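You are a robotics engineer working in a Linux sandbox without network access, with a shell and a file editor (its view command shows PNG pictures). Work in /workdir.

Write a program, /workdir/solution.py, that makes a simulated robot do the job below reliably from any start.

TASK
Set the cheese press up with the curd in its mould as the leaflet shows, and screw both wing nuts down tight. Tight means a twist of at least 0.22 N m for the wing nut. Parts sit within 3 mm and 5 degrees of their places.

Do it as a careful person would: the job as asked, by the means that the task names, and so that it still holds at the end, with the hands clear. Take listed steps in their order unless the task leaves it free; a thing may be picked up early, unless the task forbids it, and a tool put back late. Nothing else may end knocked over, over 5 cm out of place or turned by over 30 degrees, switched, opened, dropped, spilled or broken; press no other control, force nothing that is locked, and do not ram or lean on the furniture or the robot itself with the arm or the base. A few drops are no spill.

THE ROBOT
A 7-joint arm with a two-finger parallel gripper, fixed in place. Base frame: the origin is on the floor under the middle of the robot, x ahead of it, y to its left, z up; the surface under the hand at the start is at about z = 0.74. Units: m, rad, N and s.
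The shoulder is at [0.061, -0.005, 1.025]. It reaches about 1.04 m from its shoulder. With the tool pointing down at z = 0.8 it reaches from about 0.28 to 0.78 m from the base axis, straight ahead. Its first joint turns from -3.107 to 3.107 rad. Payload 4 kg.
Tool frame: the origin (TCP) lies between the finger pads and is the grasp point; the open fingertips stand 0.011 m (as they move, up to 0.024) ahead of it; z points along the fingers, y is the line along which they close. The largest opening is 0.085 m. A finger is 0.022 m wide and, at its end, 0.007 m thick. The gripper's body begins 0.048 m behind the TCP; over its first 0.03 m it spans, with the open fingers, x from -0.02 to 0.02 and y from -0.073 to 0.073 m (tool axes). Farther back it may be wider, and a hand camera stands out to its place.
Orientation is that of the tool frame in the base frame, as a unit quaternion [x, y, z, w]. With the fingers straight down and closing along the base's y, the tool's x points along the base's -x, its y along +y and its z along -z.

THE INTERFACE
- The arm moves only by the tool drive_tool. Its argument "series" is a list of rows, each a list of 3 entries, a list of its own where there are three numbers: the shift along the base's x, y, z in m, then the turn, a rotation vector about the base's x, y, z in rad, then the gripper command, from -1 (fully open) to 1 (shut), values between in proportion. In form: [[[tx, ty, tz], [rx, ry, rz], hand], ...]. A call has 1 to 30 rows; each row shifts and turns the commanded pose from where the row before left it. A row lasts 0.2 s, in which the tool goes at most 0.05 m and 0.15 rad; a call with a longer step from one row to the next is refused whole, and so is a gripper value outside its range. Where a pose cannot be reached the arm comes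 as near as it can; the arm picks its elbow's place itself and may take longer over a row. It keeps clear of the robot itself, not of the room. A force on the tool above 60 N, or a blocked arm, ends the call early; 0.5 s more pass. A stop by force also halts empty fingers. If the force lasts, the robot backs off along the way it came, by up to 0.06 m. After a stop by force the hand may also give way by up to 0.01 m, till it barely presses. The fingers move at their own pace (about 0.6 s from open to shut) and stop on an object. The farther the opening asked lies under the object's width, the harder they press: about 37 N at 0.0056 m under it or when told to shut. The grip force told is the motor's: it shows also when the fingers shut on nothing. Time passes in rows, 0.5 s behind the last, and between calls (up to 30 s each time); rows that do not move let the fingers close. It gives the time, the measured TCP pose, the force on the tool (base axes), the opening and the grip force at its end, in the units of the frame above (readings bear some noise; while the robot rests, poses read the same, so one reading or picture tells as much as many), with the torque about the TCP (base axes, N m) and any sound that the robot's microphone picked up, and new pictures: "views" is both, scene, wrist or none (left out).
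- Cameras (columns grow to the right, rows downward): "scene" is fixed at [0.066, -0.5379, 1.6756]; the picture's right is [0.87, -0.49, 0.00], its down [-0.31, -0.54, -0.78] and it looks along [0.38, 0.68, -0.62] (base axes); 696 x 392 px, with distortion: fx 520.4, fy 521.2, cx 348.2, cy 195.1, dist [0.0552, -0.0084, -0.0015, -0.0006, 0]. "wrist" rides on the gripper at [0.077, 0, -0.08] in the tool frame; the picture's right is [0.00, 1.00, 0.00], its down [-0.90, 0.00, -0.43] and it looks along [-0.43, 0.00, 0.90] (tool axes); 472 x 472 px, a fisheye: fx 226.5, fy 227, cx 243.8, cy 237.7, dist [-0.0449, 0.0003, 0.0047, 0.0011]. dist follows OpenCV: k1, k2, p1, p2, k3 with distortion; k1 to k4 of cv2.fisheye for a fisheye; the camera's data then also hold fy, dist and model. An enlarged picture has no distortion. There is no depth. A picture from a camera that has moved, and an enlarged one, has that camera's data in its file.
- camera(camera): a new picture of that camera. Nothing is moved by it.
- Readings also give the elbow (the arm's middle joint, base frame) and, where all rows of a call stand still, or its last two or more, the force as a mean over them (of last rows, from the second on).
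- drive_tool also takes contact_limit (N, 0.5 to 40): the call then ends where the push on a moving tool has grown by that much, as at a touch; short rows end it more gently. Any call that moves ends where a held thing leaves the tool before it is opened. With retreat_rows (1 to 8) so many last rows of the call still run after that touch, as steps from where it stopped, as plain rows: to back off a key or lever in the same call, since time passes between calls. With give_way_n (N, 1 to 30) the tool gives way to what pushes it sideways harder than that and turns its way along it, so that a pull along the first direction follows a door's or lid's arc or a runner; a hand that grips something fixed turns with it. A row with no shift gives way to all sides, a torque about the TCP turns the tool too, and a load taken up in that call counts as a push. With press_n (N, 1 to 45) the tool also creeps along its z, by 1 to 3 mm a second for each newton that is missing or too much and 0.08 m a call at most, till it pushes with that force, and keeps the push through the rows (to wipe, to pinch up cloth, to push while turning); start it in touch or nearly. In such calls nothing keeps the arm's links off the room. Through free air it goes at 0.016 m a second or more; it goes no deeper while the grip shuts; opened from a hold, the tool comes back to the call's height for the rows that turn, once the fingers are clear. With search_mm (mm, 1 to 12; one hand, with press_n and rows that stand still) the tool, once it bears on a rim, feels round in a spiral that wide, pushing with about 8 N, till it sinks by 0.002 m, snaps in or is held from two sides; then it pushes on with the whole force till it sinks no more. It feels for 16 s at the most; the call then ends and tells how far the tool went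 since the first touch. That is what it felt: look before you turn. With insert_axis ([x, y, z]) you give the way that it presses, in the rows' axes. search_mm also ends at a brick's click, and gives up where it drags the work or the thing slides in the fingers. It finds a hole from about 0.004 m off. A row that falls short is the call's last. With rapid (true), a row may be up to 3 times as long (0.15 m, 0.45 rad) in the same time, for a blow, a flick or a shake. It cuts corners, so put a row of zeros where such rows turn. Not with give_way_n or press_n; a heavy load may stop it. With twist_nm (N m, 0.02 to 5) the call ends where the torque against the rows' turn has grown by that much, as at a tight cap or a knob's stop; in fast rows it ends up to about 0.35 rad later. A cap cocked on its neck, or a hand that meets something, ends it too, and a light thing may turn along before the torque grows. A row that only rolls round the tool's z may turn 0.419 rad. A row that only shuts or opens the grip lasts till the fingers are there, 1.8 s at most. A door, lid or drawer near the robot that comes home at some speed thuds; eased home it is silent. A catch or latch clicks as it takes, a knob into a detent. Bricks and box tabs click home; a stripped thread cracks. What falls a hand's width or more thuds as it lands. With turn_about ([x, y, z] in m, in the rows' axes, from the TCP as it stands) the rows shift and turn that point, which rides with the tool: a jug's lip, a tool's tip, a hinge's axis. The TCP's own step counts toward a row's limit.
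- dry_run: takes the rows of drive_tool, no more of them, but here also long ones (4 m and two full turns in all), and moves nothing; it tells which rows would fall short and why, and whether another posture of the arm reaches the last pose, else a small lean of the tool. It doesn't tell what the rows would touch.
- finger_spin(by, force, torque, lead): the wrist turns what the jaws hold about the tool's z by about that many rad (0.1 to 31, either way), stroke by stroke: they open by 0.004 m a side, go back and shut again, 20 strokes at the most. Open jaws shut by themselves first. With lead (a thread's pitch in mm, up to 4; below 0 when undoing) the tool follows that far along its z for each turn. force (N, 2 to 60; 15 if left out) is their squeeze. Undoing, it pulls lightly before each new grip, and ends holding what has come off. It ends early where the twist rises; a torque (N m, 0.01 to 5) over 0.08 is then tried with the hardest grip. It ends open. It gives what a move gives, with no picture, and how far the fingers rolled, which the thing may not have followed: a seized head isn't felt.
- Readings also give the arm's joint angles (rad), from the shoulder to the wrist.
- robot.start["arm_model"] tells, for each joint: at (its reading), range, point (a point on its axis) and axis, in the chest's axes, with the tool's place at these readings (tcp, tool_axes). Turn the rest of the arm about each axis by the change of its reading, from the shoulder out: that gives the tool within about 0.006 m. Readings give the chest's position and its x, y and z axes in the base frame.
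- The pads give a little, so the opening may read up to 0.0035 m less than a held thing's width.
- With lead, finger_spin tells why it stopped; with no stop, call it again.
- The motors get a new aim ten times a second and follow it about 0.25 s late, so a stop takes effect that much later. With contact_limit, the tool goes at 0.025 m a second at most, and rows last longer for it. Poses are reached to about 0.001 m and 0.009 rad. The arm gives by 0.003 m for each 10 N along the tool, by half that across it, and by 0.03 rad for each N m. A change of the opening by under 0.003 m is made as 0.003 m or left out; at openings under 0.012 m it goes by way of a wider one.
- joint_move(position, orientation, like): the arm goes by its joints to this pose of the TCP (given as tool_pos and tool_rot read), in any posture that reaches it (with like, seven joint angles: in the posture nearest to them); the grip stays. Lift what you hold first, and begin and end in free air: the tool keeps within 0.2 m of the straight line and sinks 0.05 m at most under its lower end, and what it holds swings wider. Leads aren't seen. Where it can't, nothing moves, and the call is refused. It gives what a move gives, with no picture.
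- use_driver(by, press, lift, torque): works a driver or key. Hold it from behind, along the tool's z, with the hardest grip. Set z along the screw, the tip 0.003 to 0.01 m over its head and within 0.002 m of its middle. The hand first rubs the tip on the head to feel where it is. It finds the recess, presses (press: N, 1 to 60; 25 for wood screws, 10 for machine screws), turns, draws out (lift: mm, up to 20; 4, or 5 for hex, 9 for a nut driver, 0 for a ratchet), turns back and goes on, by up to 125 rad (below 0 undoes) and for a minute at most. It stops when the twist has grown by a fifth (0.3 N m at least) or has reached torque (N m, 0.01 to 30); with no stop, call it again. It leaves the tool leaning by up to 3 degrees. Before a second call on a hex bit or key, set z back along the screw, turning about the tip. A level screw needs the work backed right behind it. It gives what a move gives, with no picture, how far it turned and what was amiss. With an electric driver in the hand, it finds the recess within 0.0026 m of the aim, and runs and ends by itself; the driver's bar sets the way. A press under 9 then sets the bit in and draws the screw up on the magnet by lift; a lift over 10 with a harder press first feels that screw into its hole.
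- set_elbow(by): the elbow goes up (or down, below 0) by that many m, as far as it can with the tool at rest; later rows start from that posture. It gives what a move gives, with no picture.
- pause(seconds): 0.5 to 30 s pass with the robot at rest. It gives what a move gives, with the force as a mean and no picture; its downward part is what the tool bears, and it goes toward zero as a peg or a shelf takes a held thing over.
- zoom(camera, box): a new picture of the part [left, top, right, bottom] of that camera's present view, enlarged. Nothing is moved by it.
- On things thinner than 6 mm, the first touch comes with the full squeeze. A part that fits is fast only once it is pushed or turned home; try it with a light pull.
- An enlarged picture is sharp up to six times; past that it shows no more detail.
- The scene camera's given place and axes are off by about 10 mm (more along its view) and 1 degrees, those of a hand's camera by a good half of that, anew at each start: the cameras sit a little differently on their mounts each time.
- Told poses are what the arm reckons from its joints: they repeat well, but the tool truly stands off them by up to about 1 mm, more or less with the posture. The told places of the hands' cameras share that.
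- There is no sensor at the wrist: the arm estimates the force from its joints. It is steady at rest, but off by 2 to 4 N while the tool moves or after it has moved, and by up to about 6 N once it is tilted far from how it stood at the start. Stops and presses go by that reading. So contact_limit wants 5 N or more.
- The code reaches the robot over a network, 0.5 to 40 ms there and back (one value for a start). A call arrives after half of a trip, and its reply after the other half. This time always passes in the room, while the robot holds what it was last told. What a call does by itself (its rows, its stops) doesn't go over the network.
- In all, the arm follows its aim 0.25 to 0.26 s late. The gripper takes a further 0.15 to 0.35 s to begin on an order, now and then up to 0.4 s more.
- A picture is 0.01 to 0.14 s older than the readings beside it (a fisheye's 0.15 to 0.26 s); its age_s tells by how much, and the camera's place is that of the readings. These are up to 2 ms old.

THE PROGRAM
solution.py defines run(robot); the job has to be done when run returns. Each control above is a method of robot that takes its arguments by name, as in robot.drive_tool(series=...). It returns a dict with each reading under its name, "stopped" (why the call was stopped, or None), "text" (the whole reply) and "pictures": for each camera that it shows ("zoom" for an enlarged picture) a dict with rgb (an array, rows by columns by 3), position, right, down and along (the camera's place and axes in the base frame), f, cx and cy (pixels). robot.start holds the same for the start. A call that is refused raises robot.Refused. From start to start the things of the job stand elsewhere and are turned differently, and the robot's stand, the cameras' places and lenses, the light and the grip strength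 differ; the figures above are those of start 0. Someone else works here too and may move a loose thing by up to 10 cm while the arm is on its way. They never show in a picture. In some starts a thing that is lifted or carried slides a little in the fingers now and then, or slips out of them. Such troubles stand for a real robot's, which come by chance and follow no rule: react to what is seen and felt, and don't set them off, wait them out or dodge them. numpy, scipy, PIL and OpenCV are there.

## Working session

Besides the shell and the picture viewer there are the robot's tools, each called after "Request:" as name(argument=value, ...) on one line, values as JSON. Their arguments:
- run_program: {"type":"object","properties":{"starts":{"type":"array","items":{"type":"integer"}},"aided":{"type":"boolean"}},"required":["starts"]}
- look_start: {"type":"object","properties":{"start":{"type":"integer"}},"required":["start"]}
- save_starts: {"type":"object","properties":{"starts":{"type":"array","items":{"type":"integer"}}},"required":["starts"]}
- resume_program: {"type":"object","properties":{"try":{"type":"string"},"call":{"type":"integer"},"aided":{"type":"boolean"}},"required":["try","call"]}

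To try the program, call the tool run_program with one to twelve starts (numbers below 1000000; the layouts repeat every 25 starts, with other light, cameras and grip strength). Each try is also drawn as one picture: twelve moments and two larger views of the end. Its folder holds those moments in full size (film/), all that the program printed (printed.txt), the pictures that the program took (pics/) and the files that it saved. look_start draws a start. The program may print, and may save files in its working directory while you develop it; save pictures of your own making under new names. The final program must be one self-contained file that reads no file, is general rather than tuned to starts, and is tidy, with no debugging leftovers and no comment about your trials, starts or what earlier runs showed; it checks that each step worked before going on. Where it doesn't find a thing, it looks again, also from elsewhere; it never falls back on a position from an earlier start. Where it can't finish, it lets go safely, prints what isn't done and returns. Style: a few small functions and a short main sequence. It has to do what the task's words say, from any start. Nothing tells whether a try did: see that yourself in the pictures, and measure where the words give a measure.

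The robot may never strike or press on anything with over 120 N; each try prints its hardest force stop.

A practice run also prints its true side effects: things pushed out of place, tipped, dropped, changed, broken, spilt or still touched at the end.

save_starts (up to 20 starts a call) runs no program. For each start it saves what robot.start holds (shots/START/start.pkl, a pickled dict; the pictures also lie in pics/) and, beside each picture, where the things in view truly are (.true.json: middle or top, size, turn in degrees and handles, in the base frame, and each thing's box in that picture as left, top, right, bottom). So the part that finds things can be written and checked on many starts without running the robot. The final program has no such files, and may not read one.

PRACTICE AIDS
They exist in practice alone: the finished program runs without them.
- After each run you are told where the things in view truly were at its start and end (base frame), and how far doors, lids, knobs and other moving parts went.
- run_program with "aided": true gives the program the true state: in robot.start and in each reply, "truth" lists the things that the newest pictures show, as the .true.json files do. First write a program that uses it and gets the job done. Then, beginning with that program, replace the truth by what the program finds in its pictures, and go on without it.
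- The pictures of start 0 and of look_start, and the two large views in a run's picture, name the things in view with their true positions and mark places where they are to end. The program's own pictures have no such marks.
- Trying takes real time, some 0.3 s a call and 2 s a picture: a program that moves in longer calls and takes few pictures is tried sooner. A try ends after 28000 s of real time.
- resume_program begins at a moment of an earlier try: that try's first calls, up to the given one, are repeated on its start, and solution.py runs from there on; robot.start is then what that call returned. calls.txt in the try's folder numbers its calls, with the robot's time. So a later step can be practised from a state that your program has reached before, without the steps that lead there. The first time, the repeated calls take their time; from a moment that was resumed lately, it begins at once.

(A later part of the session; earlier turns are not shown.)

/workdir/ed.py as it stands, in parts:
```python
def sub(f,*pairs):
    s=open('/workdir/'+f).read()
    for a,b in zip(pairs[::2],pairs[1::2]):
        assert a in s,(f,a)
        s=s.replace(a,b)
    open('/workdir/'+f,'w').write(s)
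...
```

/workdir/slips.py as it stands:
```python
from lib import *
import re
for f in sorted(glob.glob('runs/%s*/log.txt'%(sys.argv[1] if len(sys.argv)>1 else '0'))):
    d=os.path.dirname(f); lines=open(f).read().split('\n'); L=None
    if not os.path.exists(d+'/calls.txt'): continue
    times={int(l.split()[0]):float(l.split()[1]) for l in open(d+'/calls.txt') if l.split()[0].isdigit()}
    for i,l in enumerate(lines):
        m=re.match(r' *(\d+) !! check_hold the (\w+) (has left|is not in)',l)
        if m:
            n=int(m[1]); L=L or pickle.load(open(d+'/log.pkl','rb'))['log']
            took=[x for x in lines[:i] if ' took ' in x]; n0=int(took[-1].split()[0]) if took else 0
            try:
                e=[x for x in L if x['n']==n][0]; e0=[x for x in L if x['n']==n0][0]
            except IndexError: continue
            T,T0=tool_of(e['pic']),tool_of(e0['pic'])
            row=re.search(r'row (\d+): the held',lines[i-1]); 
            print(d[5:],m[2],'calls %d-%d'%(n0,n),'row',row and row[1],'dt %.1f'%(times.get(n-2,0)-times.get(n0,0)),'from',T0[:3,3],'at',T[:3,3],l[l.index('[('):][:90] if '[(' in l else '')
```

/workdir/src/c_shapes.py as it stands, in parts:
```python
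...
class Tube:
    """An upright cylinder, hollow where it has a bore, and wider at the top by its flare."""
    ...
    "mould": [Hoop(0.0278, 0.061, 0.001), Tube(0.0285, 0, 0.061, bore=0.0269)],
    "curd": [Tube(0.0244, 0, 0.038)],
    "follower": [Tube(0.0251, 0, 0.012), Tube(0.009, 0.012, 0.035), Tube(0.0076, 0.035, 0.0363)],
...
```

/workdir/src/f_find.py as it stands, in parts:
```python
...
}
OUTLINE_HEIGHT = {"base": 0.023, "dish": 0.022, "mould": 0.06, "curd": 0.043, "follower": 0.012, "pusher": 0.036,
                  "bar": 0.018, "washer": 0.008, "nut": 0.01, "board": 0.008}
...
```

```bash
cd /workdir; cat src/h_cell.py; cat dev.py; cat mk.sh
```

```text
# ---------------------------------------------------------------- the work

# For each part: how high it sits over the table, how far above that it first meets the press, and the part
# that centres it.
SEATS = {
    "dish": (0.022, 0.003, "base"),
    "mould": (0.029, 0.004, "dish"),
    "curd": (0.029, 0.06, "mould"),
    "follower": (0.067, 0.022, "mould"),
    "pusher": (0.079, 0.024, "follower"),
    "bar": (0.115, 0.037, "base"),
    "washer": (0.133, 0.019, "base"),
    "nut": (0.148, 0.004, "base"),
}
STEPS = [(name, 0) for name in ("dish", "mould", "curd", "follower", "pusher", "bar")] + [
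    (name, side) for name in ("washer", "nut") for side in (-1, 1)]
KIT = ["dish", "mould", "curd", "bar", "follower", "washer", "washer", "nut", "nut", "pusher", "board"]
STATIONS = ((0.43, 0.3), (0.62, 0.25), (0.62, -0.27), (0.43, -0.33))
ON_THE_PRESS = np.array([0.002, 0.002, 0.002, 0.03, 0.03, 0.1])
FORK, PLAY, TIGHT = 0.022, 0.65, 0.141
AWKWARD = 3


def sure(name):
    """The score from which a match is believed; brass reflects its surroundings, and scores lower."""
    return 0.2 if name == "nut" else 0.45


def on_the_table(part):
    return part.place[2] < TABLE + 0.015


def carried(name, pose, goal):
    """The least motion that brings the part from its pose to the goal, given its symmetry."""
    if name in ("bar", "base") or (name == "nut" and goal[2, 2] < 0.7):
        moves = [goal @ frame(turn=spin * Z) @ inverse(pose) for spin in (0, np.pi)]
        return max(moves, key=lambda move: np.trace(move[:3, :3]))
    return frame(goal[:3, 3], swing(pose[:3, 2], goal[:3, 2])) @ frame(-pose[:3, 3])


class Cell:
    """The robot, with what it knows of the room, the press and the loose parts."""

    def __init__(self, robot):
        self.robot, self.arm = robot, Arm(robot)
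        self.eye = Eye(robot, self.arm)
        self.room, self.press, self.loose = np.zeros((0, 3)), None, []
        self.centres, self.barred, self.vacant = {"base": np.zeros(3)}, [], []
        self.held, self.hold, self.taken_at = None, None, None
        self.usual_score = 0.75

    def others(self, part):
        return [other for other in [self.press] + self.loose if other is not part]

    def clutter(self, part, place):
        return Clutter(self.room, self.others(part), place, self.barred)

    # ------------------------------------------------------------ getting about

    def drive(self, poses, **limits):
        """Runs through poses in free air, and checks that nothing was met or lost on the way."""
        for _ in range(4):
            why = self.arm.follow(poses, **limits)
            if not why:
                return
            if "left the tool" not in why:
                self.barred.append(poses[-1])
                raise Missed(f"the arm stopped: {why}")
            if self.held:
                self.check_hold()
            nearest = np.argmin([np.linalg.norm(pose - self.arm.aim) for pose in poses])
            poses = route(self.arm.aim, poses[nearest]) + poses[nearest + 1:]
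        raise Missed("the part does not stay in the fingers")

    def rise(self):
        if self.arm.aim[2, 3] < OVERHEAD - 0.003:
            top = shifted(self.arm.aim, (OVERHEAD - self.arm.aim[2, 3]) * Z)
            self.drive([pulled_in(pose) for pose in route(self.arm.aim, top, 0.03)])

    def regroup(self):
        """Draws the hand back toward the robot, into a posture that leaves all joints room."""
        direction = bearing(self.arm.aim[:3, 3])
        yaw = np.clip(wrap(lean_and_yaw(self.arm.aim)[1] - direction), -1.5, 1.5)
        for far, up in ((0.38, 0.07), (0.3, 0.1), (0.45, 0.1), (0.3, 0.2)):
            if self.arm.jump(hand_pose(SHOULDER + far * heading(direction) + up * Z, direction + yaw)):
                return

    def fly(self, goal):
        self.rise()
        for _ in range(2):
            try:
                return self.drive(flight(self.arm.aim, overhead(goal), self.room, self.arm.opening))
            except Missed as miss:
                if "out of reach" not in str(miss):
                    raise
                self.regroup()
        raise Missed("a pose is out of reach")

    def lower(self, goal):
        self.drive([pulled_in(pose) for pose in route(self.arm.aim, goal, 0.01)[:-1]] + [goal], contact_limit=10)

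    def look_down(self, far, direction):
        """Puts the camera over a point of the table, looking straight down."""
        self.fly(hand_pose(SHOULDER + (far - 0.035) * heading(direction) + 0.045 * Z, direction, lean_toward(direction, 0.445)))

    # ------------------------------------------------------------ looking round

    def find_press(self):
        scene = self.robot.start["pictures"]["scene"]
        ahead = bearing(scene["position"] + scene["along"] * (TABLE - scene["position"][2]) / scene["along"][2])
        for turn in (0, -0.35, 0.25, -0.7):
            self.look_down(0.52, ahead + turn)
            view = self.eye.zoom(np.array([0, -0.3]), 0.75)
            score, pose = find("base", [view], SHOULDER + 0.62 * heading(ahead + turn), 0.3)
            if score > 0.4:
                return Part("base", frame([*pose[:2, 3], TABLE], turn_of(pose)[2] * Z))
        raise Trouble("the press base is not to be seen")

    def calibrate(self, views):
        """Measures the camera's place on the hand, from pictures of the base from all sides."""
        def place(changes):
            self.eye.mount = nudged(MOUNT, changes[3:])
            for view in views:
                view.camera = view.tool @ self.eye.mount
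            return nudged(self.press.pose, np.r_[changes[:2], 0, 0, 0, changes[2]])

        spread = [0.01, 0.01, 0.05] + [0.006] * 3 + [0.012] * 3
        self.press.pose = adjust(self.press.shape, place, views, spread, (0.012, 0.007, 0.004, 0.002, 0.001, 0.0006))

    def overview(self, far, turn):
        self.look_down(far, bearing(self.press.place) + turn)
        return self.eye.zoom(np.array([0, -0.2]), 0.58)

    def survey(self):
        """Finds the base, the walls and boards round it, and the loose parts."""
        self.rise()
        self.regroup()
        self.press = self.find_press()
        ahead, views, pairs = bearing(self.press.place), [], []
        for far, turn in STATIONS:
            views.append(self.overview(far, turn))
            if far > 0.5:
                first = self.eye.whole()
                self.arm.move(shifted(self.arm.aim, -0.035 * np.sign(turn) * heading(ahead + turn + np.pi / 2)))
                pairs.append((first, self.eye.whole()))
        close = []
        for roll in (-1.7, 0, 1.5, 2.5):
            self.fly(backed_off(hand_pose(self.press.place + 0.02 * Z, ahead + roll, lean_toward(ahead, 0.3)), 0.245))
            close.append(self.eye.look(self.press.place + 0.05 * Z, 0.115))
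        self.calibrate(views + close)
        self.room = room_points(pairs, self.eye.mount, self.press.place)
        for name in KIT:
            score, pose = find(name, views, self.press.place, 0.42, self.others(None), self.room)
            if score > sure(name):
                self.loose.append(Part(name, pose))
        self.vacant = [np.r_[part.place[:2], TABLE] for part in self.loose if part.name in ("pusher", "follower", "bar", "mould", "dish")]

    def choose(self, name, seat):
        """The loose part of that name that lies nearest to the seat; if none is known, it is looked for."""
        known = [part for part in self.loose if part.name == name]
        if known:
            return min(known, key=lambda part: np.linalg.norm(part.place - seat[:3, 3]))
        views = [self.overview(far, turn) for far, turn in STATIONS]
        score, pose = find(name, views, self.press.place, 0.48, self.others(None), self.room)
        if score < sure(name):
            raise Missed(f"no {name} is to be seen")
        self.loose.append(Part(name, pose))
        return self.loose[-1]

    def sight(self, part):
        """Looks for the part where it was, then round about; returns how far it is from there."""
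        before = part.place
        for reach in (0.015, 0.13):
            view = self.eye.look(part.place + 0.01 * Z, part.size + reach)
            if not on_the_table(part):
                pose = best_fit(part.shape, [(0, part.pose)], [view], ON_THE_PRESS, 0.002, [self.press])
                score = agreement(part.shape, pose, [view], [self.press])
            else:
                score, pose = find(part.name, [view], part.place, reach, self.others(part), self.room)
            if score > sure(part.name):
                part.pose = pose
                return np.linalg.norm(part.place - before)
        self.loose.remove(part)
        raise Missed(f"the {part.name} is not where it was")

    def follow_press(self):
        """Finds the press anew. If it has not moved after all, its outline is just faint in this light."""
        before, views = self.press.pose, [self.overview(far, turn) for far, turn in STATIONS]
        score, pose = find("base", views, self.press.place, 0.13, room=self.room)
        guesses = [(0, before), (0, carried("base", before, pose) @ before)] if score > 0.2 else [(0, before)]
        self.press.pose = best_fit(self.press.shape, guesses, views, ON_A_TOP, 0.002)
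        if np.linalg.norm(self.press.place - before[:3, 3]) < 0.003:
            self.usual_score *= 0.6

    # ------------------------------------------------------------ taking a part

    def seat(self, name, side=0):
        """Where the part belongs; side is the post, for washers and nuts."""
        height, _, guide = SEATS[name]
        return self.press.pose @ frame(self.centres[guide] * [0.6, 0.6, 0] + [side * POST_X, 0, height])

    def plan_put(self, part, grasp, seat):
        """The price and the hand's pose to let the part go in its seat."""
        seat = shifted(seat, 0.038 * (part.name == "curd") * Z)
        puts = [seat @ frame(turn=spin * Z) @ grasp for spin in spins_of(part.name, seat)]
        return best_pose(puts, self.clutter(part, seat[:3, 3]), GRIPS[part.name][3])

    def plan_take(self, part, seat):
        """The price and the hand's pose to take the part so that it can also be put in its seat."""
        clutter, best = self.clutter(part, part.place), (np.inf, None)
        spins = [0, np.pi] if part.name in ("bar", "nut") else ALL_ROUND
        for price, grasp in grasps(part, seat):
            if price < best[0]:
                takes = [part.pose @ frame(turn=spin * Z) @ grasp for spin in spins]
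                take_price, take = best_pose(takes, clutter, GRIPS[part.name][2])
                best = min(best, (price + take_price + self.plan_put(part, grasp, seat)[0], take), key=lambda choice: choice[0])
        return best

    def better_spot(self, nut, seat):
        """A pose on the table, where another part has lain, from which an awkward nut is easier to put on; or None."""
        actual, best = nut.pose, (self.plan_take(nut, seat)[0] - AWKWARD, None)
        for spot in [frame(place, yaw * Z) @ ON_ITS_SIDE for place in self.vacant for yaw in ALL_ROUND[::2]]:
            if best[0] > 1.5:
                nut.pose = spot
                price = self.plan_take(nut, seat)[0]
                nut.pose = actual
                if price < best[0]:
                    best = min(best, (price + self.plan_take(nut, spot)[0] / 4, spot), key=lambda choice: choice[0])
        return best[1]

    def take(self, part, seat):
        """Goes over the part, looks at it from far and from near, and grips it."""
        self.arm.grip(GRIPS[part.name][2])
        for _ in range(3):
            self.fly(self.plan_take(part, seat)[1])
            if self.sight(part) < 0.015:
                break
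        for _ in range(4):
            price, take = self.plan_take(part, seat)
            if price > 2 * CRASH:
                raise Missed(f"there is no room to take the {part.name}")
            before, near = part.pose, shifted(backed_off(take), 0.03 * Z)
            if np.linalg.norm(self.arm.aim - near) > 0.1:
                self.fly(near)
            self.lower(near)
            if self.sight(part) < 0.006:
                break
        else:
            raise Missed(f"the {part.name} does not stay in its place")
        take = carried(part.name, before, part.pose) @ take
        self.lower(backed_off(take, 0.02))
        self.arm.move(take, 0.003, contact_limit=7)
        if part.name in ("washer", "nut") and on_the_table(part):
            self.feel_for_table(take, GRIPS[part.name][0])
        self.hold, self.taken_at = inverse(self.arm.pose) @ part.pose, self.arm.pose
        if part.name == "curd":
            self.grip_gently()
        else:
            self.arm.grip(GRIPS[part.name][1])
        self.held = part
        self.check_hold(slides=(0,))

    def grip_gently(self):
        """Grips the curd no harder than it takes to bear it, which a small lift shows."""
        for opening in GRIPS["curd"][1] - np.array([0, 0.0004, 0.0008, 0.0012, 0.0016]):
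            self.arm.grip(opening)
            self.arm.rest(3)
            self.arm.follow([shifted(self.arm.aim, 0.0002 * Z)])
            slips, forces = [], []
            for lift in (0.003, 0.006):
                slips.append(self.arm.move(shifted(self.taken_at, lift * Z)))
                forces += [self.arm.rest()["gripper_force"] for _ in range(5)]
            say("  gentle", opening * 1e3, self.arm.reading["width"] * 1e3, [bool(x) for x in slips], forces)
            if not any(slips) and np.mean(forces[5:]) > 0.85:
                return
            self.arm.move(self.taken_at, contact_limit=5)
            self.arm.grip(GRIPS["curd"][2])
            self.arm.move(self.taken_at)
        raise Missed("the curd does not stay in the fingers")

    def feel_for_table(self, take, width):
        """Sets the hand's height by touch, so that the fingertips will close just over the table."""
        self.arm.move(shifted(take, -0.01 * Z), 0.001, contact_limit=5)
        advance = (fingertip(self.arm.opening) - fingertip(width)) * take[2, 2]
        rise = self.arm.pose[2, 3] + advance + 0.0007 - take[2, 3]
        self.arm.move(shifted(take, np.clip(rise, -0.004, 0.002) * Z), 0.002, contact_limit=7)

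    def check_hold(self, views=None, slides=(0, 0.003, 0.006, 0.01, 0.015)):
        """Measures how the part sits in the fingers, and notices if it is gone."""
        part = self.held
        views = views or [self.eye.look(apply(self.arm.pose, self.hold[:3, 3]), min(part.size + 0.025, 0.07))]
        tool, pressing = views[0].tool, self.arm.reading["width"] > 0.002 and self.arm.reading["gripper_force"] > 5
        pose, score = in_fingers(part.name, tool @ self.hold, views, [self.press], slides)
        self.score = score
        if score > 0.3 and (pressing or part.name == "curd"):
            part.pose, self.hold = pose, inverse(tool) @ pose
        elif pressing:
            self.set_down()
            raise Missed(f"the {part.name} does not sit well in the fingers")
        else:
< truncated lines 303-317 >
...ollow([pulled_in(pose) for pose in route(self.arm.aim, goal, 0.005)], contact_limit=5)
        self.held.pose = goal @ self.hold
        self.let_go(self.held.name)

    # ------------------------------------------------------------ seating a part

    def line_up(self, part, side):
        """Looks at the held part and the press together; returns the hand's pose that would seat it."""
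        self.arm.rest()
        pose = self.arm.pose @ self.hold
        spots = [(-POST_X, 0, 0), (POST_X, 0, 0)] if part.name == "bar" else [(0, 0, 0)]
        views = [self.eye.look(apply(pose, spot), 0.04 if part.name == "bar" else part.size + 0.025) for spot in spots]
        self.check_hold(views)
        press = adjust(self.press.shape, lambda changes: nudged(self.press.pose, changes), views,
                       [0.002, 0.002, 0.0012, 0.001, 0.001, 0.005], (0.002, 0.001, 0.0006), [part])
        self.press_score = agreement(self.press.shape, press, views, [part])
        if self.press_score < 0.6 * self.usual_score:
            self.follow_press()
            raise Missed("the press was not where it had been")
        return carried(part.name, part.pose, press @ inverse(self.press.pose) @ self.seat(part.name, side)) @ views[0].tool

    def put(self, part, side):
        """Carries the held part to its seat, lowers it in and lets go."""
        entry = SEATS[part.name][1]
        price, goal = self.plan_put(part, inverse(self.hold), self.seat(part.name, side))
        if price > 2 * CRASH:
            self.set_down()
            raise Missed(f"the {part.name} cannot be put in as it is held")
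        self.fly(goal)
        goal = self.line_up(part, side)
        for attempt in range(4):
            self.lower(shifted(goal, (entry + 0.008) * Z))
            goal = self.line_up(part, side)
            self.arm.move(shifted(goal, (entry + 0.004) * Z), 0.003)
            clutter, low = Clutter(self.room, [self.press], goal[:3, 3]), shifted(goal, 0.0003 * Z)
            while clutter.gaps(hand_shape(self.arm.reading["width"]), low)[1:].min() < 0.001:
                low = shifted(low, 0.001 * Z)
            self.arm.move(low, 0.002, contact_limit=6)
            if self.arm.pose[2, 3] > low[2, 3] + 0.002 and attempt and part.name != "curd":
                self.arm.follow([self.arm.aim] * 2, press_n=6, search_mm=3, insert_axis=[0, 0, -1])
                self.arm.aim = self.arm.pose
            if self.arm.pose[2, 3] < low[2, 3] + 0.002:
                return self.let_go(part.name)
        self.barred.append(goal)
        raise Missed(f"the {part.name} does not go into its seat")

    def inspect(self, part, seat):
        """Looks at a part on the press from two heights; returns how far it is off its seat, and its tilt."""
        before = inverse(self.press.pose)
        part.pose = carried(part.name, part.pose, seat) @ part.pose
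        views = [self.eye.look(seat[:3, 3] + 0.015 * Z, part.size + 0.02)]
        insist(self.rise)
        views.append(self.eye.look(self.press.place + 0.06 * Z, 0.11))
        self.press.pose = adjust(self.press.shape, lambda changes: nudged(self.press.pose, changes), views,
                                 [0.002, 0.002, 1e-5, 1e-5, 1e-5, 0.02], (0.003, 0.0018, 0.001, 0.0006), [part])
        move = self.press.pose @ before
        guesses = [(0.05 * bool(rise), shifted(move @ part.pose, rise * Z)) for rise in (0, -0.006, 0.006)]
        part.pose = best_fit(part.shape, guesses, views, ON_THE_PRESS, 0.002, [self.press])
        self.score = agreement(part.shape, part.pose, views, [self.press])
        self.off = inverse(move @ seat) @ part.pose
        if self.score < sure(part.name) - 0.1:
            self.loose.remove(part)
            raise Missed(f"the {part.name} is not on the press")
        return part.place - (move @ seat)[:3, 3], np.arccos(min(1.0, abs(part.pose[2, 2])))

    def check_seat(self, part, side):
        off, tilt = self.inspect(part, self.seat(part.name, side))
        aside = 0.006 if SEATS[part.name][2] == "mould" else 0.003
        if np.hypot(*off[:2]) > aside or off[2] > 0.004 or tilt > 0.1:
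            raise Missed(f"the {part.name} does not sit right")

    def join(self, part):
        """From here on the part counts as a piece of the press."""
        within = inverse(self.press.pose) @ part.pose
        self.centres[part.name] = within[:3, 3]
        self.loose.remove(part)
        height = TIGHT if part.name == "nut" else SEATS[part.name][0]
        upright = carried(part.name, within, frame(np.r_[within[:2, 3], height])) @ within
        self.press.shape = self.press.shape + [Placed(solid, upright) for solid in part.shape]

    # ------------------------------------------------------------ screwing

    def plan_strokes(self, boss):
        """The hand's pose at a yaw with the fork round the boss, and the yaw at which strokes best end."""
        def fork(yaw, lean):
            return hand_pose(boss, yaw, lean_toward(bearing(boss), lean)) @ frame((0.007 - fingertip(FORK)) * Z)

        clutter, shape, best = Clutter(self.room, [], boss), hand_shape(0.06) + WRIST, (np.inf, 0, 0)
        for lean in np.radians([0, 3, 6, 9, 12, 15, -4, -8]):
            prices = np.array([strain(fork(yaw, lean)) + clutter.price(shape, fork(yaw, lean)) for yaw in ALL_ROUND])
            for end, yaw in enumerate(ALL_ROUND):
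                swept = np.roll(prices, 1 - end)[ALL_ROUND < np.pi + PLAY + 0.45]
                best = min(best, (swept.max() + swept.mean() + 100 * lean ** 2, lean, yaw))
        self.price = best
        return lambda yaw: fork(yaw, best[1]), best[2]

    def stroke(self, fork, yaw, end):
        """Turns the fork toward the end; returns the yaw it got to, and whether the nut held firm there.

        The arm's sense of twist is noisy, so each stop is put to the test by a slow, harder push.
        """
        self.arm.grip(FORK)
        while yaw > end:
            if not self.arm.follow([fork(at) for at in np.linspace(yaw, end, int((yaw - end) / 0.13) + 2)[1:]], twist_nm=0.3):
                return end, False
            yaw = end + 2 + wrap(lean_and_yaw(self.arm.pose)[1] - end - 2)
            self.arm.follow([fork(yaw + 0.12)] * 2)
            why = self.arm.follow([fork(yaw + by) for by in np.arange(0.1, -0.35, -0.02)], twist_nm=0.45)
            yaw += wrap(lean_and_yaw(self.arm.pose)[1] - yaw)
            if "torque" in (why or ""):
                self.arm.follow([fork(yaw + by) for by in (-0.03, -0.06, -0.06, 0.0, 0.12)])
                return yaw, True
        return yaw, False

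    def run_down(self, nut, side):
        """Turns the nut, half a turn a stroke, with the fingers as a fork round its boss; returns whether it holds firm."""
        fork, end = self.plan_strokes(apply(self.press.pose, [side * POST_X, 0, POST_TOP]))
        start = end + PLAY + (np.arctan2(nut.pose[1, 0], nut.pose[0, 0]) - end - PLAY) % np.pi
        self.arm.grip(0.06)
        self.fly(fork(start))
        self.lower(fork(start))
        for _ in range(15):
            yaw, firm = self.stroke(fork, start, end)
            self.arm.grip(0.06)
            start = yaw + PLAY + np.pi
            nut.pose = frame(nut.place, start * Z)
            if firm:
                break
            self.drive([fork(at) for at in np.linspace(yaw, start, 30)])
        self.arm.move(backed_off(self.arm.aim, 0.035), 0.01)
        return firm

    def screw(self, nut, side):
        """Screws the nut down until it both holds firm and is seen to sit on its washer."""
        for _ in range(3):
            firm = self.run_down(nut, side)
            rise = self.inspect(nut, self.press.pose @ frame([side * POST_X, 0, TIGHT]))[0][2]
            if firm and rise < 0.0035:
                return
            if not firm and rise > 0.005:
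                raise Missed("the nut does not take the thread")
        raise Trouble("the nut does not get tight")

    # ------------------------------------------------------------ whole steps

    def install(self, name, side):
        """Brings one part to its place."""
        seat = self.seat(name, side)
        part = self.held or self.choose(name, seat)
        if not self.held:
            spot = self.better_spot(part, seat) if name == "nut" and on_the_table(part) else None
            if spot is not None:
                self.take(part, spot)
                self.set_down(spot)
            self.take(part, seat)
        self.put(part, side)
        self.check_seat(part, side)
        if name == "nut":
            self.screw(part, side)
        self.join(part)

    def withdraw(self):
        """Sets down what is still held, and takes the hand up and away."""
        if self.held:
            self.set_down()
        self.rise()


def insist(step, *arguments):
    """Does a step, trying again after a mishap."""
    for _ in range(8):
        try:
            return step(*arguments)
        except Missed as miss:
            print(f"{miss}; trying again")
    raise Trouble("the same step failed again and again")


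def run(robot):
    cell, steps = Cell(robot), list(STEPS)
    try:
        insist(cell.survey)
        while steps:
            insist(cell.install, *steps[0])
            steps.pop(0)
        print("The press is set up and both wing nuts are tight.")
    except Trouble as trouble:
        print(f"Stopped: {trouble}. Not done: {', '.join(name for name, _ in steps)}.")
    try:
        cell.withdraw()
    except Trouble as trouble:
        print(f"The hand could not be taken away: {trouble}.")


# ================================================================ development wrapper
import pickle, traceback, time
np.set_printoptions(precision=1, suppress=True, linewidth=200)
NAMES={'press base':'base','whey dish':'dish','cheese mould':'mould','curd':'curd','follower disc':'follower','pusher block':'pusher','press bar':'bar','thick washer':'washer','wing nut':'nut','curd board':'board'}
HEIGHT={'base':.152,'dish':.022,'mould':.06,'curd':.038,'follower':.036,'pusher':.036,'bar':.018,'washer':.008,'board':.008,'nut':.023}
LOG=[]; LINES=[]; STATE={'n':0,'truth':[],'stack':[]}
def say(*a): LINES.append('%3d '%STATE['n']+' '.join(('%.2f'%x if isinstance(x,float) else str(x)) for x in a))
class Spy:
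    def __init__(s,r): s.r=r; s.start=r.start; s.Refused=r.Refused
    def __getattr__(s,name):
        def call(**k):
            out=getattr(s.r,name)(**k); STATE['n']+=1
            if out.get('truth') and name in('zoom','camera'): STATE['truth']=out['truth']
            if out.get('stopped') or 'out of reach' in out['text']: say('   STOP',name,out.get('stopped') or [l for l in out['text'].split('\n') if 'out of reach' in l][0][40:],out.get('wrist_force'),out.get('wrist_torque'))
            if k.get('search_mm'): say('   SEARCH',out['text'][:400].replace('\n',' | '))
            if name in('zoom','camera'):
                c=STATE['cell']
                LOG.append(dict(n=STATE['n'],pic=list(out['pictures'].values())[0],truth=out.get('truth'),stack=list(STATE['stack']),width=c.arm.reading['width'],mount=c.eye.mount,q=c.arm.reading['joint angles'],
                    press=c.press and (c.press.pose,len(c.press.shape)),loose=[(p.name,p.pose) for p in c.loose],held=c.held and (c.held.name,c.hold)))
            return out
        return call
def err(part,pose=None):
    pose=part.pose if pose is None else pose
    c=apply(pose,HEIGHT[part.name]/2*Z); T=[t for t in STATE['truth'] if NAMES.get(t['name'])==part.name]
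    if not T: return ''
    t=min(T,key=lambda t:np.linalg.norm(t['centre']-c))
    return 'err %s tilt %.0f/%.0f'%((c-t['centre'])*1e3,np.degrees(np.arccos(min(1,pose[2,2]))),t['tilt'])
def watch(name,after=None):
    f=getattr(Cell,name)
    def g(self,*a,**k):
        STATE['cell']=self; STATE['stack'].append(name+''.join(' '+getattr(x,'name',x) for x in a[:1] if isinstance(x,(str,Part))))
        try: out=f(self,*a,**k)
        except Trouble as e:
            if not hasattr(e,'told'): e.told=1; say('!!',name,e,getattr(self,'score',''),scores(),[(t['centre'],t['tilt']) for t in STATE['truth'] if NAMES.get(t['name'],'?') in str(e)])
            raise
        finally: STATE['stack'].pop()
        if after: after(self,out,*a)
        return out
    setattr(Cell,name,g)
def deg(T): return np.degrees(np.arccos(-T[2,2])),np.degrees(wrap(lean_and_yaw(T)[1]-bearing(T[:3,3])))
_find=find
def find(*a,**k):
    out=_find(*a,**k); STATE.setdefault('scores',[]).append('%s %.2f'%(a[0],out[0])); return out
def scores(): return ' '.join(STATE.pop('scores',[]))
watch('survey',lambda c,o:say('survey',scores(),'room',len(c.room),'mount',(c.eye.mount-MOUNT)[:3,3]*1e3))
watch('plan_take',lambda c,o,p,s:STATE['stack'][-1].startswith('take') and say('  plan',p.name,'price',float(o[0]),'take %.0f/%.0f'%deg(o[1])))
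watch('better_spot',lambda c,o,p,s:o is not None and say('  RELAY',o[:3,3]*100))
watch('choose',lambda c,o,*a:say('choose',o.name,scores(),err(o))); watch('set_down',lambda c,o,*a:say('set down'))
watch('sight',lambda c,o,p,*a:say('  sight',scores(),'moved %.1f'%(o*1e3),err(p)))
watch('take',lambda c,o,p,s:say('  took w %.1f g %.1f'%(c.arm.reading['width']*1e3,c.arm.reading['gripper_force']),np.array(c.arm.reading['joint angles'])))
_hold=Cell.check_hold
def check_hold(c,*a,**k):
    h=c.hold; _hold(c,*a,**k); say('  hold',float(c.score),'slid',(c.hold-h)[:3,3]*1e3,np.degrees(turn_of(c.hold@inverse(h))),err(c.held))
Cell.check_hold=check_hold; watch('check_hold')
watch('line_up',lambda c,o,p,s:say('  line',float(c.press_score),(o-c.arm.pose)[:3,3]*1e3,np.degrees(turn_of(o@inverse(c.arm.pose)))))
watch('put',lambda c,o,p,*a:say('  put %.0f/%.0f'%deg(c.arm.aim),np.array(c.arm.reading['joint angles'])))
watch('follow_press',lambda c,o:say('  follow',float(c.press_score),scores(),err(c.press)))
watch('feel_for_table',lambda c,o,t,w:say('  felt %.1f'%((c.arm.pose-t)[2,3]*1e3)))
watch('stroke',lambda c,o,f,y,e:(o[1] or o[0]!=e) and say('  stroke',float(y-e),float(o[0]-e),o[1]))
watch('run_down',lambda c,o,*a:say('  ran down',o,[(t['centre'],t['yaw']) for t in STATE['truth'] if t['name'] in('wing nut','press base')]))
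watch('inspect',lambda c,o,p,s:say('  seat',float(c.score),c.off[:3,3]*1e3,'tilt %.1f'%np.degrees(np.arccos(min(1,c.off[2,2]))),err(p),'press',err(c.press)))
watch('plan_strokes',lambda c,o,b:say('strokes',np.array(c.price),'r %.3f'%np.hypot(*b[:2])))
watch('regroup',lambda c,o:say('regroup',np.array(c.arm.reading['joint angles'])))
watch('screw'); watch('install')
_run=run
def run(robot):
    t=time.process_time()
    try: _run(Spy(robot))
    except Trouble as e: print('GAVE UP',e)
    except Exception: say(traceback.format_exc()); print(traceback.format_exc()[-300:])
    open('log.txt','w').write('\n'.join(LINES)+'\n'); pickle.dump(dict(log=LOG,room=STATE['cell'].room),open('log.pkl','wb'))
    print('cpu %.0f'%(time.process_time()-t))
#!/bin/sh
cd /workdir; cat src/[a-y]_*.py dev.py $1 > solution.py; python3 -m py_compile solution.py
```

```bash
cd /workdir; sed -n 296,322p src/h_cell.py; cat ed.py lib.py ov2.py L.sh t9.py; ls runs | tail -30
```

```text
        self.score = score
        if score > 0.3 and (pressing or part.name == "curd"):
            part.pose, self.hold = pose, inverse(tool) @ pose
        elif pressing:
            self.set_down()
            raise Missed(f"the {part.name} does not sit well in the fingers")
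        else:
            self.held = None
            part.pose = shifted(self.taken_at @ self.hold, (tool - self.taken_at)[:3, 3] * [1, 1, 0])
            raise Missed(f"the {part.name} has left the fingers")

    def let_go(self, name):
        self.held = None
        self.arm.grip(GRIPS[name][3])
        self.arm.move(backed_off(self.arm.aim, 0.035), 0.01)

    def set_down(self, spot=None):
        """Puts what the fingers hold on that spot of the table, or back where it came from."""
        goal = self.taken_at if spot is None else self.plan_put(self.held, inverse(self.hold), spot)[1]
        if np.linalg.norm(self.arm.aim - goal) > 0.02:
            self.fly(goal)
            self.arm.follow([pulled_in(pose) for pose in route(self.arm.aim, goal, 0.005)], contact_limit=5)
        self.held.pose = goal @ self.hold
        self.let_go(self.held.name)

    # ------------------------------------------------------------ seating a part

def sub(f,*pairs):
    s=open('/workdir/'+f).read()
    for a,b in zip(pairs[::2],pairs[1::2]):
        assert a in s,(f,a)
        s=s.replace(a,b)
    open('/workdir/'+f,'w').write(s)
def between(f,a,b,new):
    s=open('/workdir/'+f).read(); i=s.index(a); j=s.index(b,i) if b else len(s)
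    open('/workdir/'+f,'w').write(s[:i]+new+s[j:])
import glob,pickle,time,sys,os
for _f in sorted(glob.glob('/workdir/src/[a-y]_*.py')): exec(compile(open(_f).read(),_f,'exec'))
from mont import mont
np.set_printoptions(precision=2,suppress=True,linewidth=170)
NAMES={'press base':'base','whey dish':'dish','cheese mould':'mould','curd':'curd','follower disc':'follower','pusher block':'pusher','press bar':'bar','thick washer':'washer','wing nut':'nut','curd board':'board'}
HEIGHT={'base':.152,'dish':.022,'mould':.06,'curd':.038,'follower':.036,'pusher':.036,'bar':.018,'washer':.008,'board':.008}
def true_poses(truth):
    out=[]
    for t in truth:
        k=NAMES.get(t['name'])
        if not k: continue
        c=np.array(t['centre']); yaw=np.radians(t['yaw'])
        if k=='nut': P=frame(c,yaw*Z)@frame(turn=np.pi/2*X)@frame(-.0115*Z)
        else: P=frame(c-HEIGHT[k]/2*Z,yaw*Z)
        out.append((k,P))
    return out
def load(s):
    L=pickle.load(open(f'/workdir/data/{s}.pkl','rb'))
    import lay
    T=true_poses(L['truth'])
    if not any(k=='board' for k,_ in T):
        T+=[x for x in true_poses(lay.things(s%25)) if x[0]=='board']
    return L,T
def overlay(view,items,others=(),scale=1,crop=None):
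    im=view.raw['rgb'][...,::-1].copy()
    if scale!=1: im=cv2.resize(im,None,fx=scale,fy=scale,interpolation=cv2.INTER_CUBIC)
    for shape,pose in items:
        e=visible_edges(shape,pose,view,others)
        for u in view.pixels(apply(pose,e[:,:3])): cv2.circle(im,tuple(int(round(((a+.5)*scale-.5)*16)) for a in u),12,(0,255,0),-1,cv2.LINE_AA,4)
    return im
def getlog(run):
    L=pickle.load(open(glob.glob(f'/workdir/runs/{run}*/log.pkl')[0],'rb'))['log']
    return L
def view_of(e,mount=None): return View(e['pic'],e['mount'] if mount is None else mount,e['width'])
def after(L,e):
    return L[min(len(L)-1,[x['n'] for x in L].index(e['n'])+1)]
"""ov2.py cols run:call ... : overlay of held part, press and loose parts"""
from lib import *
ims=[]; sc=float(os.environ.get('S',0.9)); cache={}
STACK=(('dish',0),('mould',0),('curd',0),('follower',0),('pusher',0),('bar',0),('washer',-1),('washer',1),('nut',-1),('nut',1))
def press_of(e):
    p=Part('base',e['press'][0])
    if len(e['press'])>2:
        p.shape=p.shape+[Placed(s,P) for k,P in e['press'][2] for s in SHAPES[k]]; return p
    for name,side in STACK:
        if len(p.shape)<e['press'][1]: p.shape=p.shape+[Placed(s,frame([side*POST_X,0,SEATS[name][0]])) for s in SHAPES[name]]
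    return p
if __name__=='__main__':
  for a in sys.argv[2:]:
    r,n=a.split(':'); n=int(n)
    L=cache.setdefault(r,None) or getlog(r); cache[r]=L
    e=[x for x in L if x['n']<=n][-1]; nx=after(L,e); v=view_of(e); items=[]
    if e['held']:
        h=(nx['held'] or e['held'])[1]; items=[(SHAPES[e['held'][0]],v.tool@h)]
    else: items=[(SHAPES[k],P) for k,P in nx['loose']]
    if os.environ.get('PRESS'): p=press_of(nx); items.append((p.shape,p.pose))
    im=overlay(v,items if not os.environ.get('RAW') else [],scale=sc)
    cv2.putText(im,a[-9:],(5,20),0,.6,(255,255,255),2); ims.append(im)
  mont(ims,int(sys.argv[1]),'pics/m.png')
#!/bin/sh
# L.sh run-prefix : short digest of logs
for r in /workdir/runs/$1*; do echo "== $(basename $r) calls $(wc -l < $r/calls.txt)"; grep '!!\|STOP\|RELAY\|set down\|ran down\|SEARCH\|follow \|Traceback\|Error\|regroup' $r/log.txt | grep -v 'changed by as much\|torque grew\|^ *[0-9] regroup\|it sank' | sed 's/drive_tool stopped in//; s/; the commanded pose[^[]*//; s/SEARCH.*/SEARCH/; s/ran down \(True\|False\).*/ran down \1/' | cut -c1-${W:-170}; done
from lib import *
from ov2 import press_of
for f in sorted(glob.glob('runs/03[78]*/log.pkl')):
    L=pickle.load(open(f,'rb'))['log']; out=[]
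    for e in L:
        if e['stack'][-1]=='sight curd':
            t=[t for t in e['truth'] if t['name']=='curd']
            if not t: continue
            t=t[0]; others=[press_of(e)]+[Part(k,P) for k,P in e['loose'] if k!='curd']; old=[P for k,P in after(L,e)['loose'] if k=='curd'][0]
            s,P=find('curd',[view_of(e)],np.array(t['centre']),.015,others)
            if P is None: continue
            f_=lambda P:'%.1f/%.0f'%(np.linalg.norm(apply(P,.019*Z)-t['centre'])*1e3,np.degrees(np.arccos(min(1,P[2,2]))))
            out.append('%.2f %s (was %s)'%(s,f_(P),f_(old)))
    print(f[5:16],t['tilt'],' | '.join(out))
025_start53
026_start53
027_start53
028_start53
029_start50
029_start51
029_start52
029_start78
030_start78
031_start78
032_start78
033_start78
034_start78
035_start78
036_start78
037_start50
037_start51
037_start52
037_start54
037_start55
037_start78
038_start29
038_start31
038_start32
038_start33
038_start34
038_start35
038_start36
038_start37
038_start50
```

```bash
cd /workdir; python3 slips.py 03 2>&1 | tail -40; cat t5.py; cat t8.py; nproc
```

```text
037_start54 dish calls 53-56 row 5 dt 1.6 from [0.63 0.54 0.77] at [0.63 0.55 0.89] [([0.632, 0.592, 0.751], 0)]
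037_start54 pusher calls 210-213 row 6 dt 2.0 from [0.71 0.34 0.78] at [0.71 0.34 0.95] [([0.713, 0.347, 0.758], 0)]
037_start55 bar calls 191-222 row None dt 49.7 from [0.45 0.18 0.78] at [0.47 0.26 0.77] [([0.541, 0.214, 0.749], 0)]
037_start55 bar calls 241-244 row 8 dt 2.5 from [0.54 0.21 0.77] at [0.54 0.21 0.99] [([0.543, 0.221, 0.749], 0)]
037_start78 dish calls 51-54 row 8 dt 2.3 from [0.67 0.52 0.77] at [0.67 0.52 0.96] [([0.608, 0.479, 0.751], 0)]
038_start31 nut calls 436-440 row 19 dt 6.7 from [0.34 0.18 0.76] at [0.4  0.35 0.99] [([0.722, 0.535, 0.017], 118), ([0.579, 0.313, 0.892], 0)]
038_start36 washer calls 260-263 row 6 dt 1.8 from [0.52 0.5  0.77] at [0.52 0.5  0.91] [([0.521, 0.501, 0.744], 0), ([0.469, 0.188, 0.744], 0)]
038_start36 nut calls 351-354 row 6 dt 2.1 from [0.66 0.18 0.77] at [0.66 0.18 0.93] [([0.697, 0.169, 0.748], 90), ([0.381, 0.121, 0.748], 90)]
038_start36 nut calls 399-402 row 8 dt 2.5 from [0.46 0.57 0.76] at [0.46 0.57 0.98] [([0.632, 0.421, 0.754], 49), ([0.381, 0.121, 0.748], 90)]
038_start36 nut calls 425-436 row 6 dt 22.6 from [0.38 0.12 0.76] at [0.4  0.41 1.07] [([0.632, 0.421, 0.754], 49), ([0.402, 0.392, 0.748], 90)]
"""offline plan check on all layouts"""
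from lib import *
class R: start=dict(tool_pos=[.4,0,1],tool_rot=[0,1,0,0],pictures=dict(wrist=None))
def deg(T): return '%.0f/%.0f'%(np.degrees(np.arccos(-T[2,2])),np.degrees(wrap(lean_and_yaw(T)[1]-bearing(T[:3,3]))))
M={k:v[1] for k,v in pickle.load(open('data/cal.pkl','rb')).items()}
def cell_of(s):
    L,T=load(s); c=Cell(R); c.press=Part('base',[P for k,P in T if k=='base'][0]); c.loose=[Part(k,P) for k,P in T if k!='base']
    f=f'data/room{s}.npy'
    if not os.path.exists(f):
        F=[x.get('pic',x) for x in L['fish']]; np.save(f,room_points([F[:2],F[2:]],M[s],c.press.place))
    c.room=np.load(f); c.vacant=[np.r_[p.place[:2],TABLE] for p in c.loose if p.name in ("pusher", "follower", "bar", "mould", "dish")]
    return c
def go(s,shake=None):
    c=cell_of(s); out=[]
    for name,side in STEPS:
        seat=c.seat(name,side); p=c.choose(name,seat); price,take=c.plan_take(p,seat); txt='%s %.1f'%(name[:2],price)
        if name=='nut':
            t=time.time(); spot=c.better_spot(p,seat)
            if spot is not None:
                txt+=' relay(%.1f %s %.0fs)'%(c.plan_take(p,spot)[0],deg(c.plan_take(p,spot)[1]),time.time()-t); p.pose=spot; price,take=c.plan_take(p,seat); txt+=' %.1f'%price
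            txt+=' %s>%s'%(deg(take),deg(c.plan_put(p,inverse(p.pose)@take,seat)[1]))
        out.append(txt); p.pose=seat; c.join(p)
    return '%d room %d | '%(s,len(c.room))+' '.join(out)
if __name__=='__main__':
    from multiprocessing import Pool
    with Pool(2) as P:
        for r in P.imap(go,range(25,38)): print(r,flush=True)
from lib import *
for f in sorted(glob.glob('runs/03[78]*/log.pkl')):
    L=pickle.load(open(f,'rb'))['log']; e0=[e for e in L if e['n']>39][0]; N=[];W=[];O=[];O2=[];med=[]
    for e in [e for e in L if e['n']<30 and e['stack']==['survey'] and 'model' not in e['pic']][1:5]:
        v=view_of(e,e0['mount']); t=cv2.GaussianBlur(v.tone@np.float32([-1,2,-1]),(0,0),1); m=v.clear>0; med.append(np.median(t[m]))
        t=t-med[-1]; m=m.astype(np.uint8)
        for k,P in e0['loose']:
            if k in('nut','washer'):
                pts=apply(P,FACES[k][0][:,:3]); (N if k=='nut' else W).extend(sample(t,v.pixels(pts))[v.shows(pts)])
                cv2.circle(m,tuple(v.pixels(apply(P,[0,0,.008])[None])[0].astype(int).tolist()),45,0,-1)
        O.append(np.sort(t[m>0])[[30,-30]])
    O=np.array(O); print(f[5:16],'med',np.round(med,2),'nut',np.percentile(N,[5,25,50]),'washer',np.percentile(W,[95,50]),'other',O[:,0],O[:,1])
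2
```

View /workdir/start0/pics/000_scene.png

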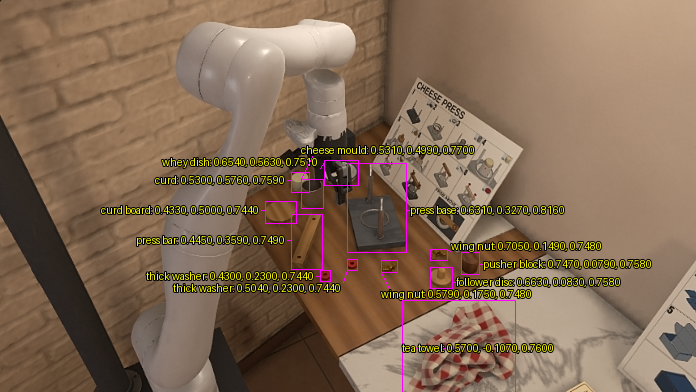

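```bash
cd /workdir; python3 - <<'E'
from ed import *
sub('src/c_shapes.py','"curd": [Tube(0.0244, 0, 0.038)]','"curd": [Tube(0.0244, 0.001, 0.037)]')
E
time python3 t9.py
```

```text
Traceback (most recent call last):
  File "/workdir/t9.py", line 10, in <module>
    s,P=find('curd',[view_of(e)],np.array(t['centre']),.015,others)
        ~~~~^^^^^^^^^^^^^^^^^^^^^^^^^^^^^^^^^^^^^^^^^^^^^^^^^^^^^^^
  File "/workdir/src/f_find.py", line 121, in find
    guesses = [(score - off_colour(name, pose, views), pose) for score, pose in likely_poses(name, views, middle, reach)
                                                                                ~~~~~~~~~~~~^^^^^^^^^^^^^^^^^^^^^^^^^^^^
  File "/workdir/src/f_find.py", line 67, in likely_poses
    size = int(abs(points).max()) + 2
               ~~~~~~~~~~~~~~~^^
ValueError: zero-size array to reduction operation maximum which has no identity

real	0m0.890s
user	0m0.615s
sys	0m0.228s
```

```bash
cd /workdir; grep -n -i -A14 'choose curd' runs/038_start35/log.txt | head -60; grep -n -A25 'choose bar' runs/038_start34/log.txt | cut -c1-200 | head -40
```

```text
29:100 choose curd  err [-1.2  1.1 -3.5] tilt 1/11
30-101   plan curd price 5.53 take 9/-136
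31-104   sight curd 0.72 moved 8.4 err [ 0.1 -1.9  4.1] tilt 3/11
32-104   plan curd price 5.53 take 9/-132
33-108   sight curd 0.57 moved 8.6 err [-1.3  0.9 -3.6] tilt 2/11
34-108   plan curd price 5.53 take 10/-135
35-111   sight curd 0.52 moved 0.2 err [-1.4  0.9 -3.7] tilt 2/11
36-128   gentle 44.50 45.20 [False, False] [1.6, 1.6, 1.6, 1.8, 0.9, 1.4, 1.5, 1.7, 1.3, 1.5]
37-130   hold 0.40 slid [-1.6 -0.4 -1. ] [-0.1  0.2  0. ] err [-0.9  0.  -3.8] tilt 2/12
38-130   took w 45.2 g 1.5 [ 0.9  0.8 -0.2  1.6  0.   0.6 -2.3]
39-135   hold 0.33 slid [-0.3  0.2 -0.3] [ 0.4  0.4 -0.1] err [-0.8  0.8 -2.9] tilt 1/11
40-135   line 0.78 [   0.3   -1.5 -174.2] [ 0.7  0.3 -0. ]
41-139   hold 0.38 slid [-0.1  0.  -0.1] [ 0.1  0.1 -0. ] err [-0.8  1.2 -3.5] tilt 0/10
42-139   line 0.74 [  0.3   0.2 -68.8] [-0.2  0.2 -0. ]
43-141    STOP drive_tool stopped in row 12: the force on the tool changed by as much as was asked; the commanded pose now lies on the row's line, as far along as the tool got [1.4, 1.1, 2.1] [0.02, 0.18, 0.13]
77:227 choose bar  err [-0.7  0.6 -0.3] tilt 0/0
78-228   plan bar price 44.71 take 0/-43
79-231   sight bar 0.87 moved 0.6 err [-1.3  0.5 -0. ] tilt 0/0
80-231   plan bar price 44.42 take 0/-43
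81-235   sight bar 0.78 moved 0.4 err [-1.   0.7 -0.1] tilt 0/0
82-236    STOP drive_tool stopped in row 4: the force on the tool changed by as much as was asked; the commanded pose now lies on the row's line, as far along as the tool got [-4.4, 0.5, 1.2] [-0.07, 
83-236 !! take the arm stopped: stopped in row 4: the force on the tool changed by as much as was asked; the commanded pose now lies on the row's line, as far along as the tool got 0.74  []
84:236 choose bar  err [-1.   0.7 -0.1] tilt 0/0
85-237   plan bar price 45.43 take 0/137
86-242   sight bar 0.87 moved 0.5 err [-1.2  0.3 -0.2] tilt 0/0
87-242   plan bar price 45.06 take 0/137
88-246   sight bar 0.77 moved 0.6 err [-1.4 -0.3 -0.3] tilt 0/0
89-247    STOP drive_tool stopped in row 4: the force on the tool changed by as much as was asked; the commanded pose now lies on the row's line, as far along as the tool got [-4.2, 0.8, -0.2] [-0.11,
90-247 !! take the arm stopped: stopped in row 4: the force on the tool changed by as much as was asked; the commanded pose now lies on the row's line, as far along as the tool got 0.74  []
91:247 choose bar  err [-1.4 -0.3 -0.3] tilt 0/0
92-248   plan bar price 49.35 take 0/-43
93-253   sight bar 0.87 moved 0.8 err [-1.2  0.5 -0.1] tilt 0/0
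94-253   plan bar price 49.39 take 0/-43
95-255    STOP drive_tool stopped in row 17: the force on the tool changed by as much as was asked; the commanded pose now lies on the row's line, as far along as the tool got [-4.3, -0.9, 0.0] [0.03,
96-255 !! take the arm stopped: stopped in row 17: the force on the tool changed by as much as was asked; the commanded pose now lies on the row's line, as far along as the tool got 0.74  []
97:255 choose bar  err [-1.2  0.5 -0.1] tilt 0/0
98-256   plan bar price 50.12 take 0/137
99-261   sight bar 0.86 moved 0.4 err [-1.1  0.1 -0.3] tilt 0/0
100-261   plan bar price 50.19 take 0/137
101-265   sight bar 0.81 moved 0.7 err [-1.2 -0.6 -0.3] tilt 0/0
102-266    STOP drive_tool stopped in row 5: the force on the tool changed by as much as was asked; the commanded pose now lies on the row's line, as far along as the tool got [-3.1, -0.7, -0.8] [0.0,
103-266 !! take the arm stopped: stopped in row 5: the force on the tool changed by as much as was asked; the commanded pose now lies on the row's line, as far along as the tool got 0.74  []
104:266 choose bar  err [-1.2 -0.6 -0.3] tilt 0/0
105-267   plan bar price 54.51 take 0/-43
106-272   sight bar 0.85 moved 1.1 err [-1.5  0.4 -0.1] tilt 0/0
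107-272   plan bar price 54.19 take 0/-43
108-274    STOP drive_tool stopped in row 17: the force on the tool changed by as much as was asked; the commanded pose now lies on the row's line, as far along as the tool got [-3.4, -2.4, -1.0] [0.1
109-274 !! take the arm stopped: stopped in row 17: the force on the tool changed by as much as was asked; the commanded pose now lies on the row's line, as far along as the tool got 0.74  []
110:274 choose bar  err [-1.5  0.4 -0.1] tilt 0/0
111-275   plan bar price 54.93 take 0/137
112-280   sight bar 0.85 moved 0.6 err [-1.1  0.1 -0.4] tilt 0/0
113-280   plan bar price 55.13 take 0/137
114-284   sight bar 0.73 moved 0.6 err [-1.2 -0.5 -0.2] tilt 0/0
115-285    STOP drive_tool stopped in row 3: the force on the tool changed by as much as was asked; the commanded pose now lies on the row's line, as far along as the tool got [-2.1, -1.2, 0.3] [0.12,
116-285 !! take the arm stopped: stopped in row 3: the force on the tool changed by as much as was asked; the commanded pose now lies on the row's line, as far along as the tool got 0.74  []
```

```bash
cd /workdir; python3 - <<'E'
from ed import *
sub('src/f_find.py','"curd": 0.043,','"curd": 0.042,')
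E
time python3 t9.py; S=0.8 python3 ov2.py 3 038_start35:104 038_start35:108 038_start35:111 038_start33:104 038_start33:108 038_start33:112
```

```text
037_start50 0 0.87 1.0/1 (was 1.2/1) | 0.71 0.7/1 (was 1.3/0)
037_start51 0 0.96 0.5/0 (was 0.6/0) | 0.92 1.0/0 (was 1.4/1)
037_start52 15 0.90 1.4/14 (was 1.5/13) | 0.90 1.2/15 (was 1.4/13)
037_start54 0 0.92 0.7/1 (was 0.9/2) | 0.61 0.7/1 (was 0.5/0)
037_start55 0 0.86 0.8/0 (was 1.0/0) | 0.74 0.9/0 (was 1.4/0)
037_start78 0 0.89 0.7/0 (was 0.9/1) | 0.81 0.5/1 (was 1.0/1)
038_start29 0 0.94 0.6/1 (was 0.9/2) | 0.65 0.1/1 (was 0.9/1)
038_start31 0 0.94 0.6/0 (was 0.6/0) | 0.86 0.6/0 (was 1.0/0)
038_start32 0 0.98 0.4/15 (was 2.4/15) | 0.89 1.7/1 (was 1.7/2) | 0.84 1.9/0 (was 2.2/0)
038_start33 0 0.84 0.6/0 (was 0.7/1) | 0.84 0.5/0 (was 1.1/1)
038_start34 0 0.97 1.0/0 (was 1.1/0) | 0.83 1.1/1 (was 1.0/2)
038_start35 11 0.69 1.2/12 (was 4.5/3) | 0.44 1.1/13 (was 3.9/2) | 0.49 0.8/15 (was 4.1/2)
038_start36 18 0.97 1.6/18 (was 1.7/17) | 0.82 1.7/18 (was 1.7/17)
038_start37 13 0.74 1.2/14 (was 4.2/4) | 0.75 1.1/17 (was 1.6/13)
038_start50 0 0.88 1.0/1 (was 1.2/2) | 0.71 0.9/1 (was 1.3/0)
real	0m38.089s
user	0m34.395s
sys	0m0.771s
```

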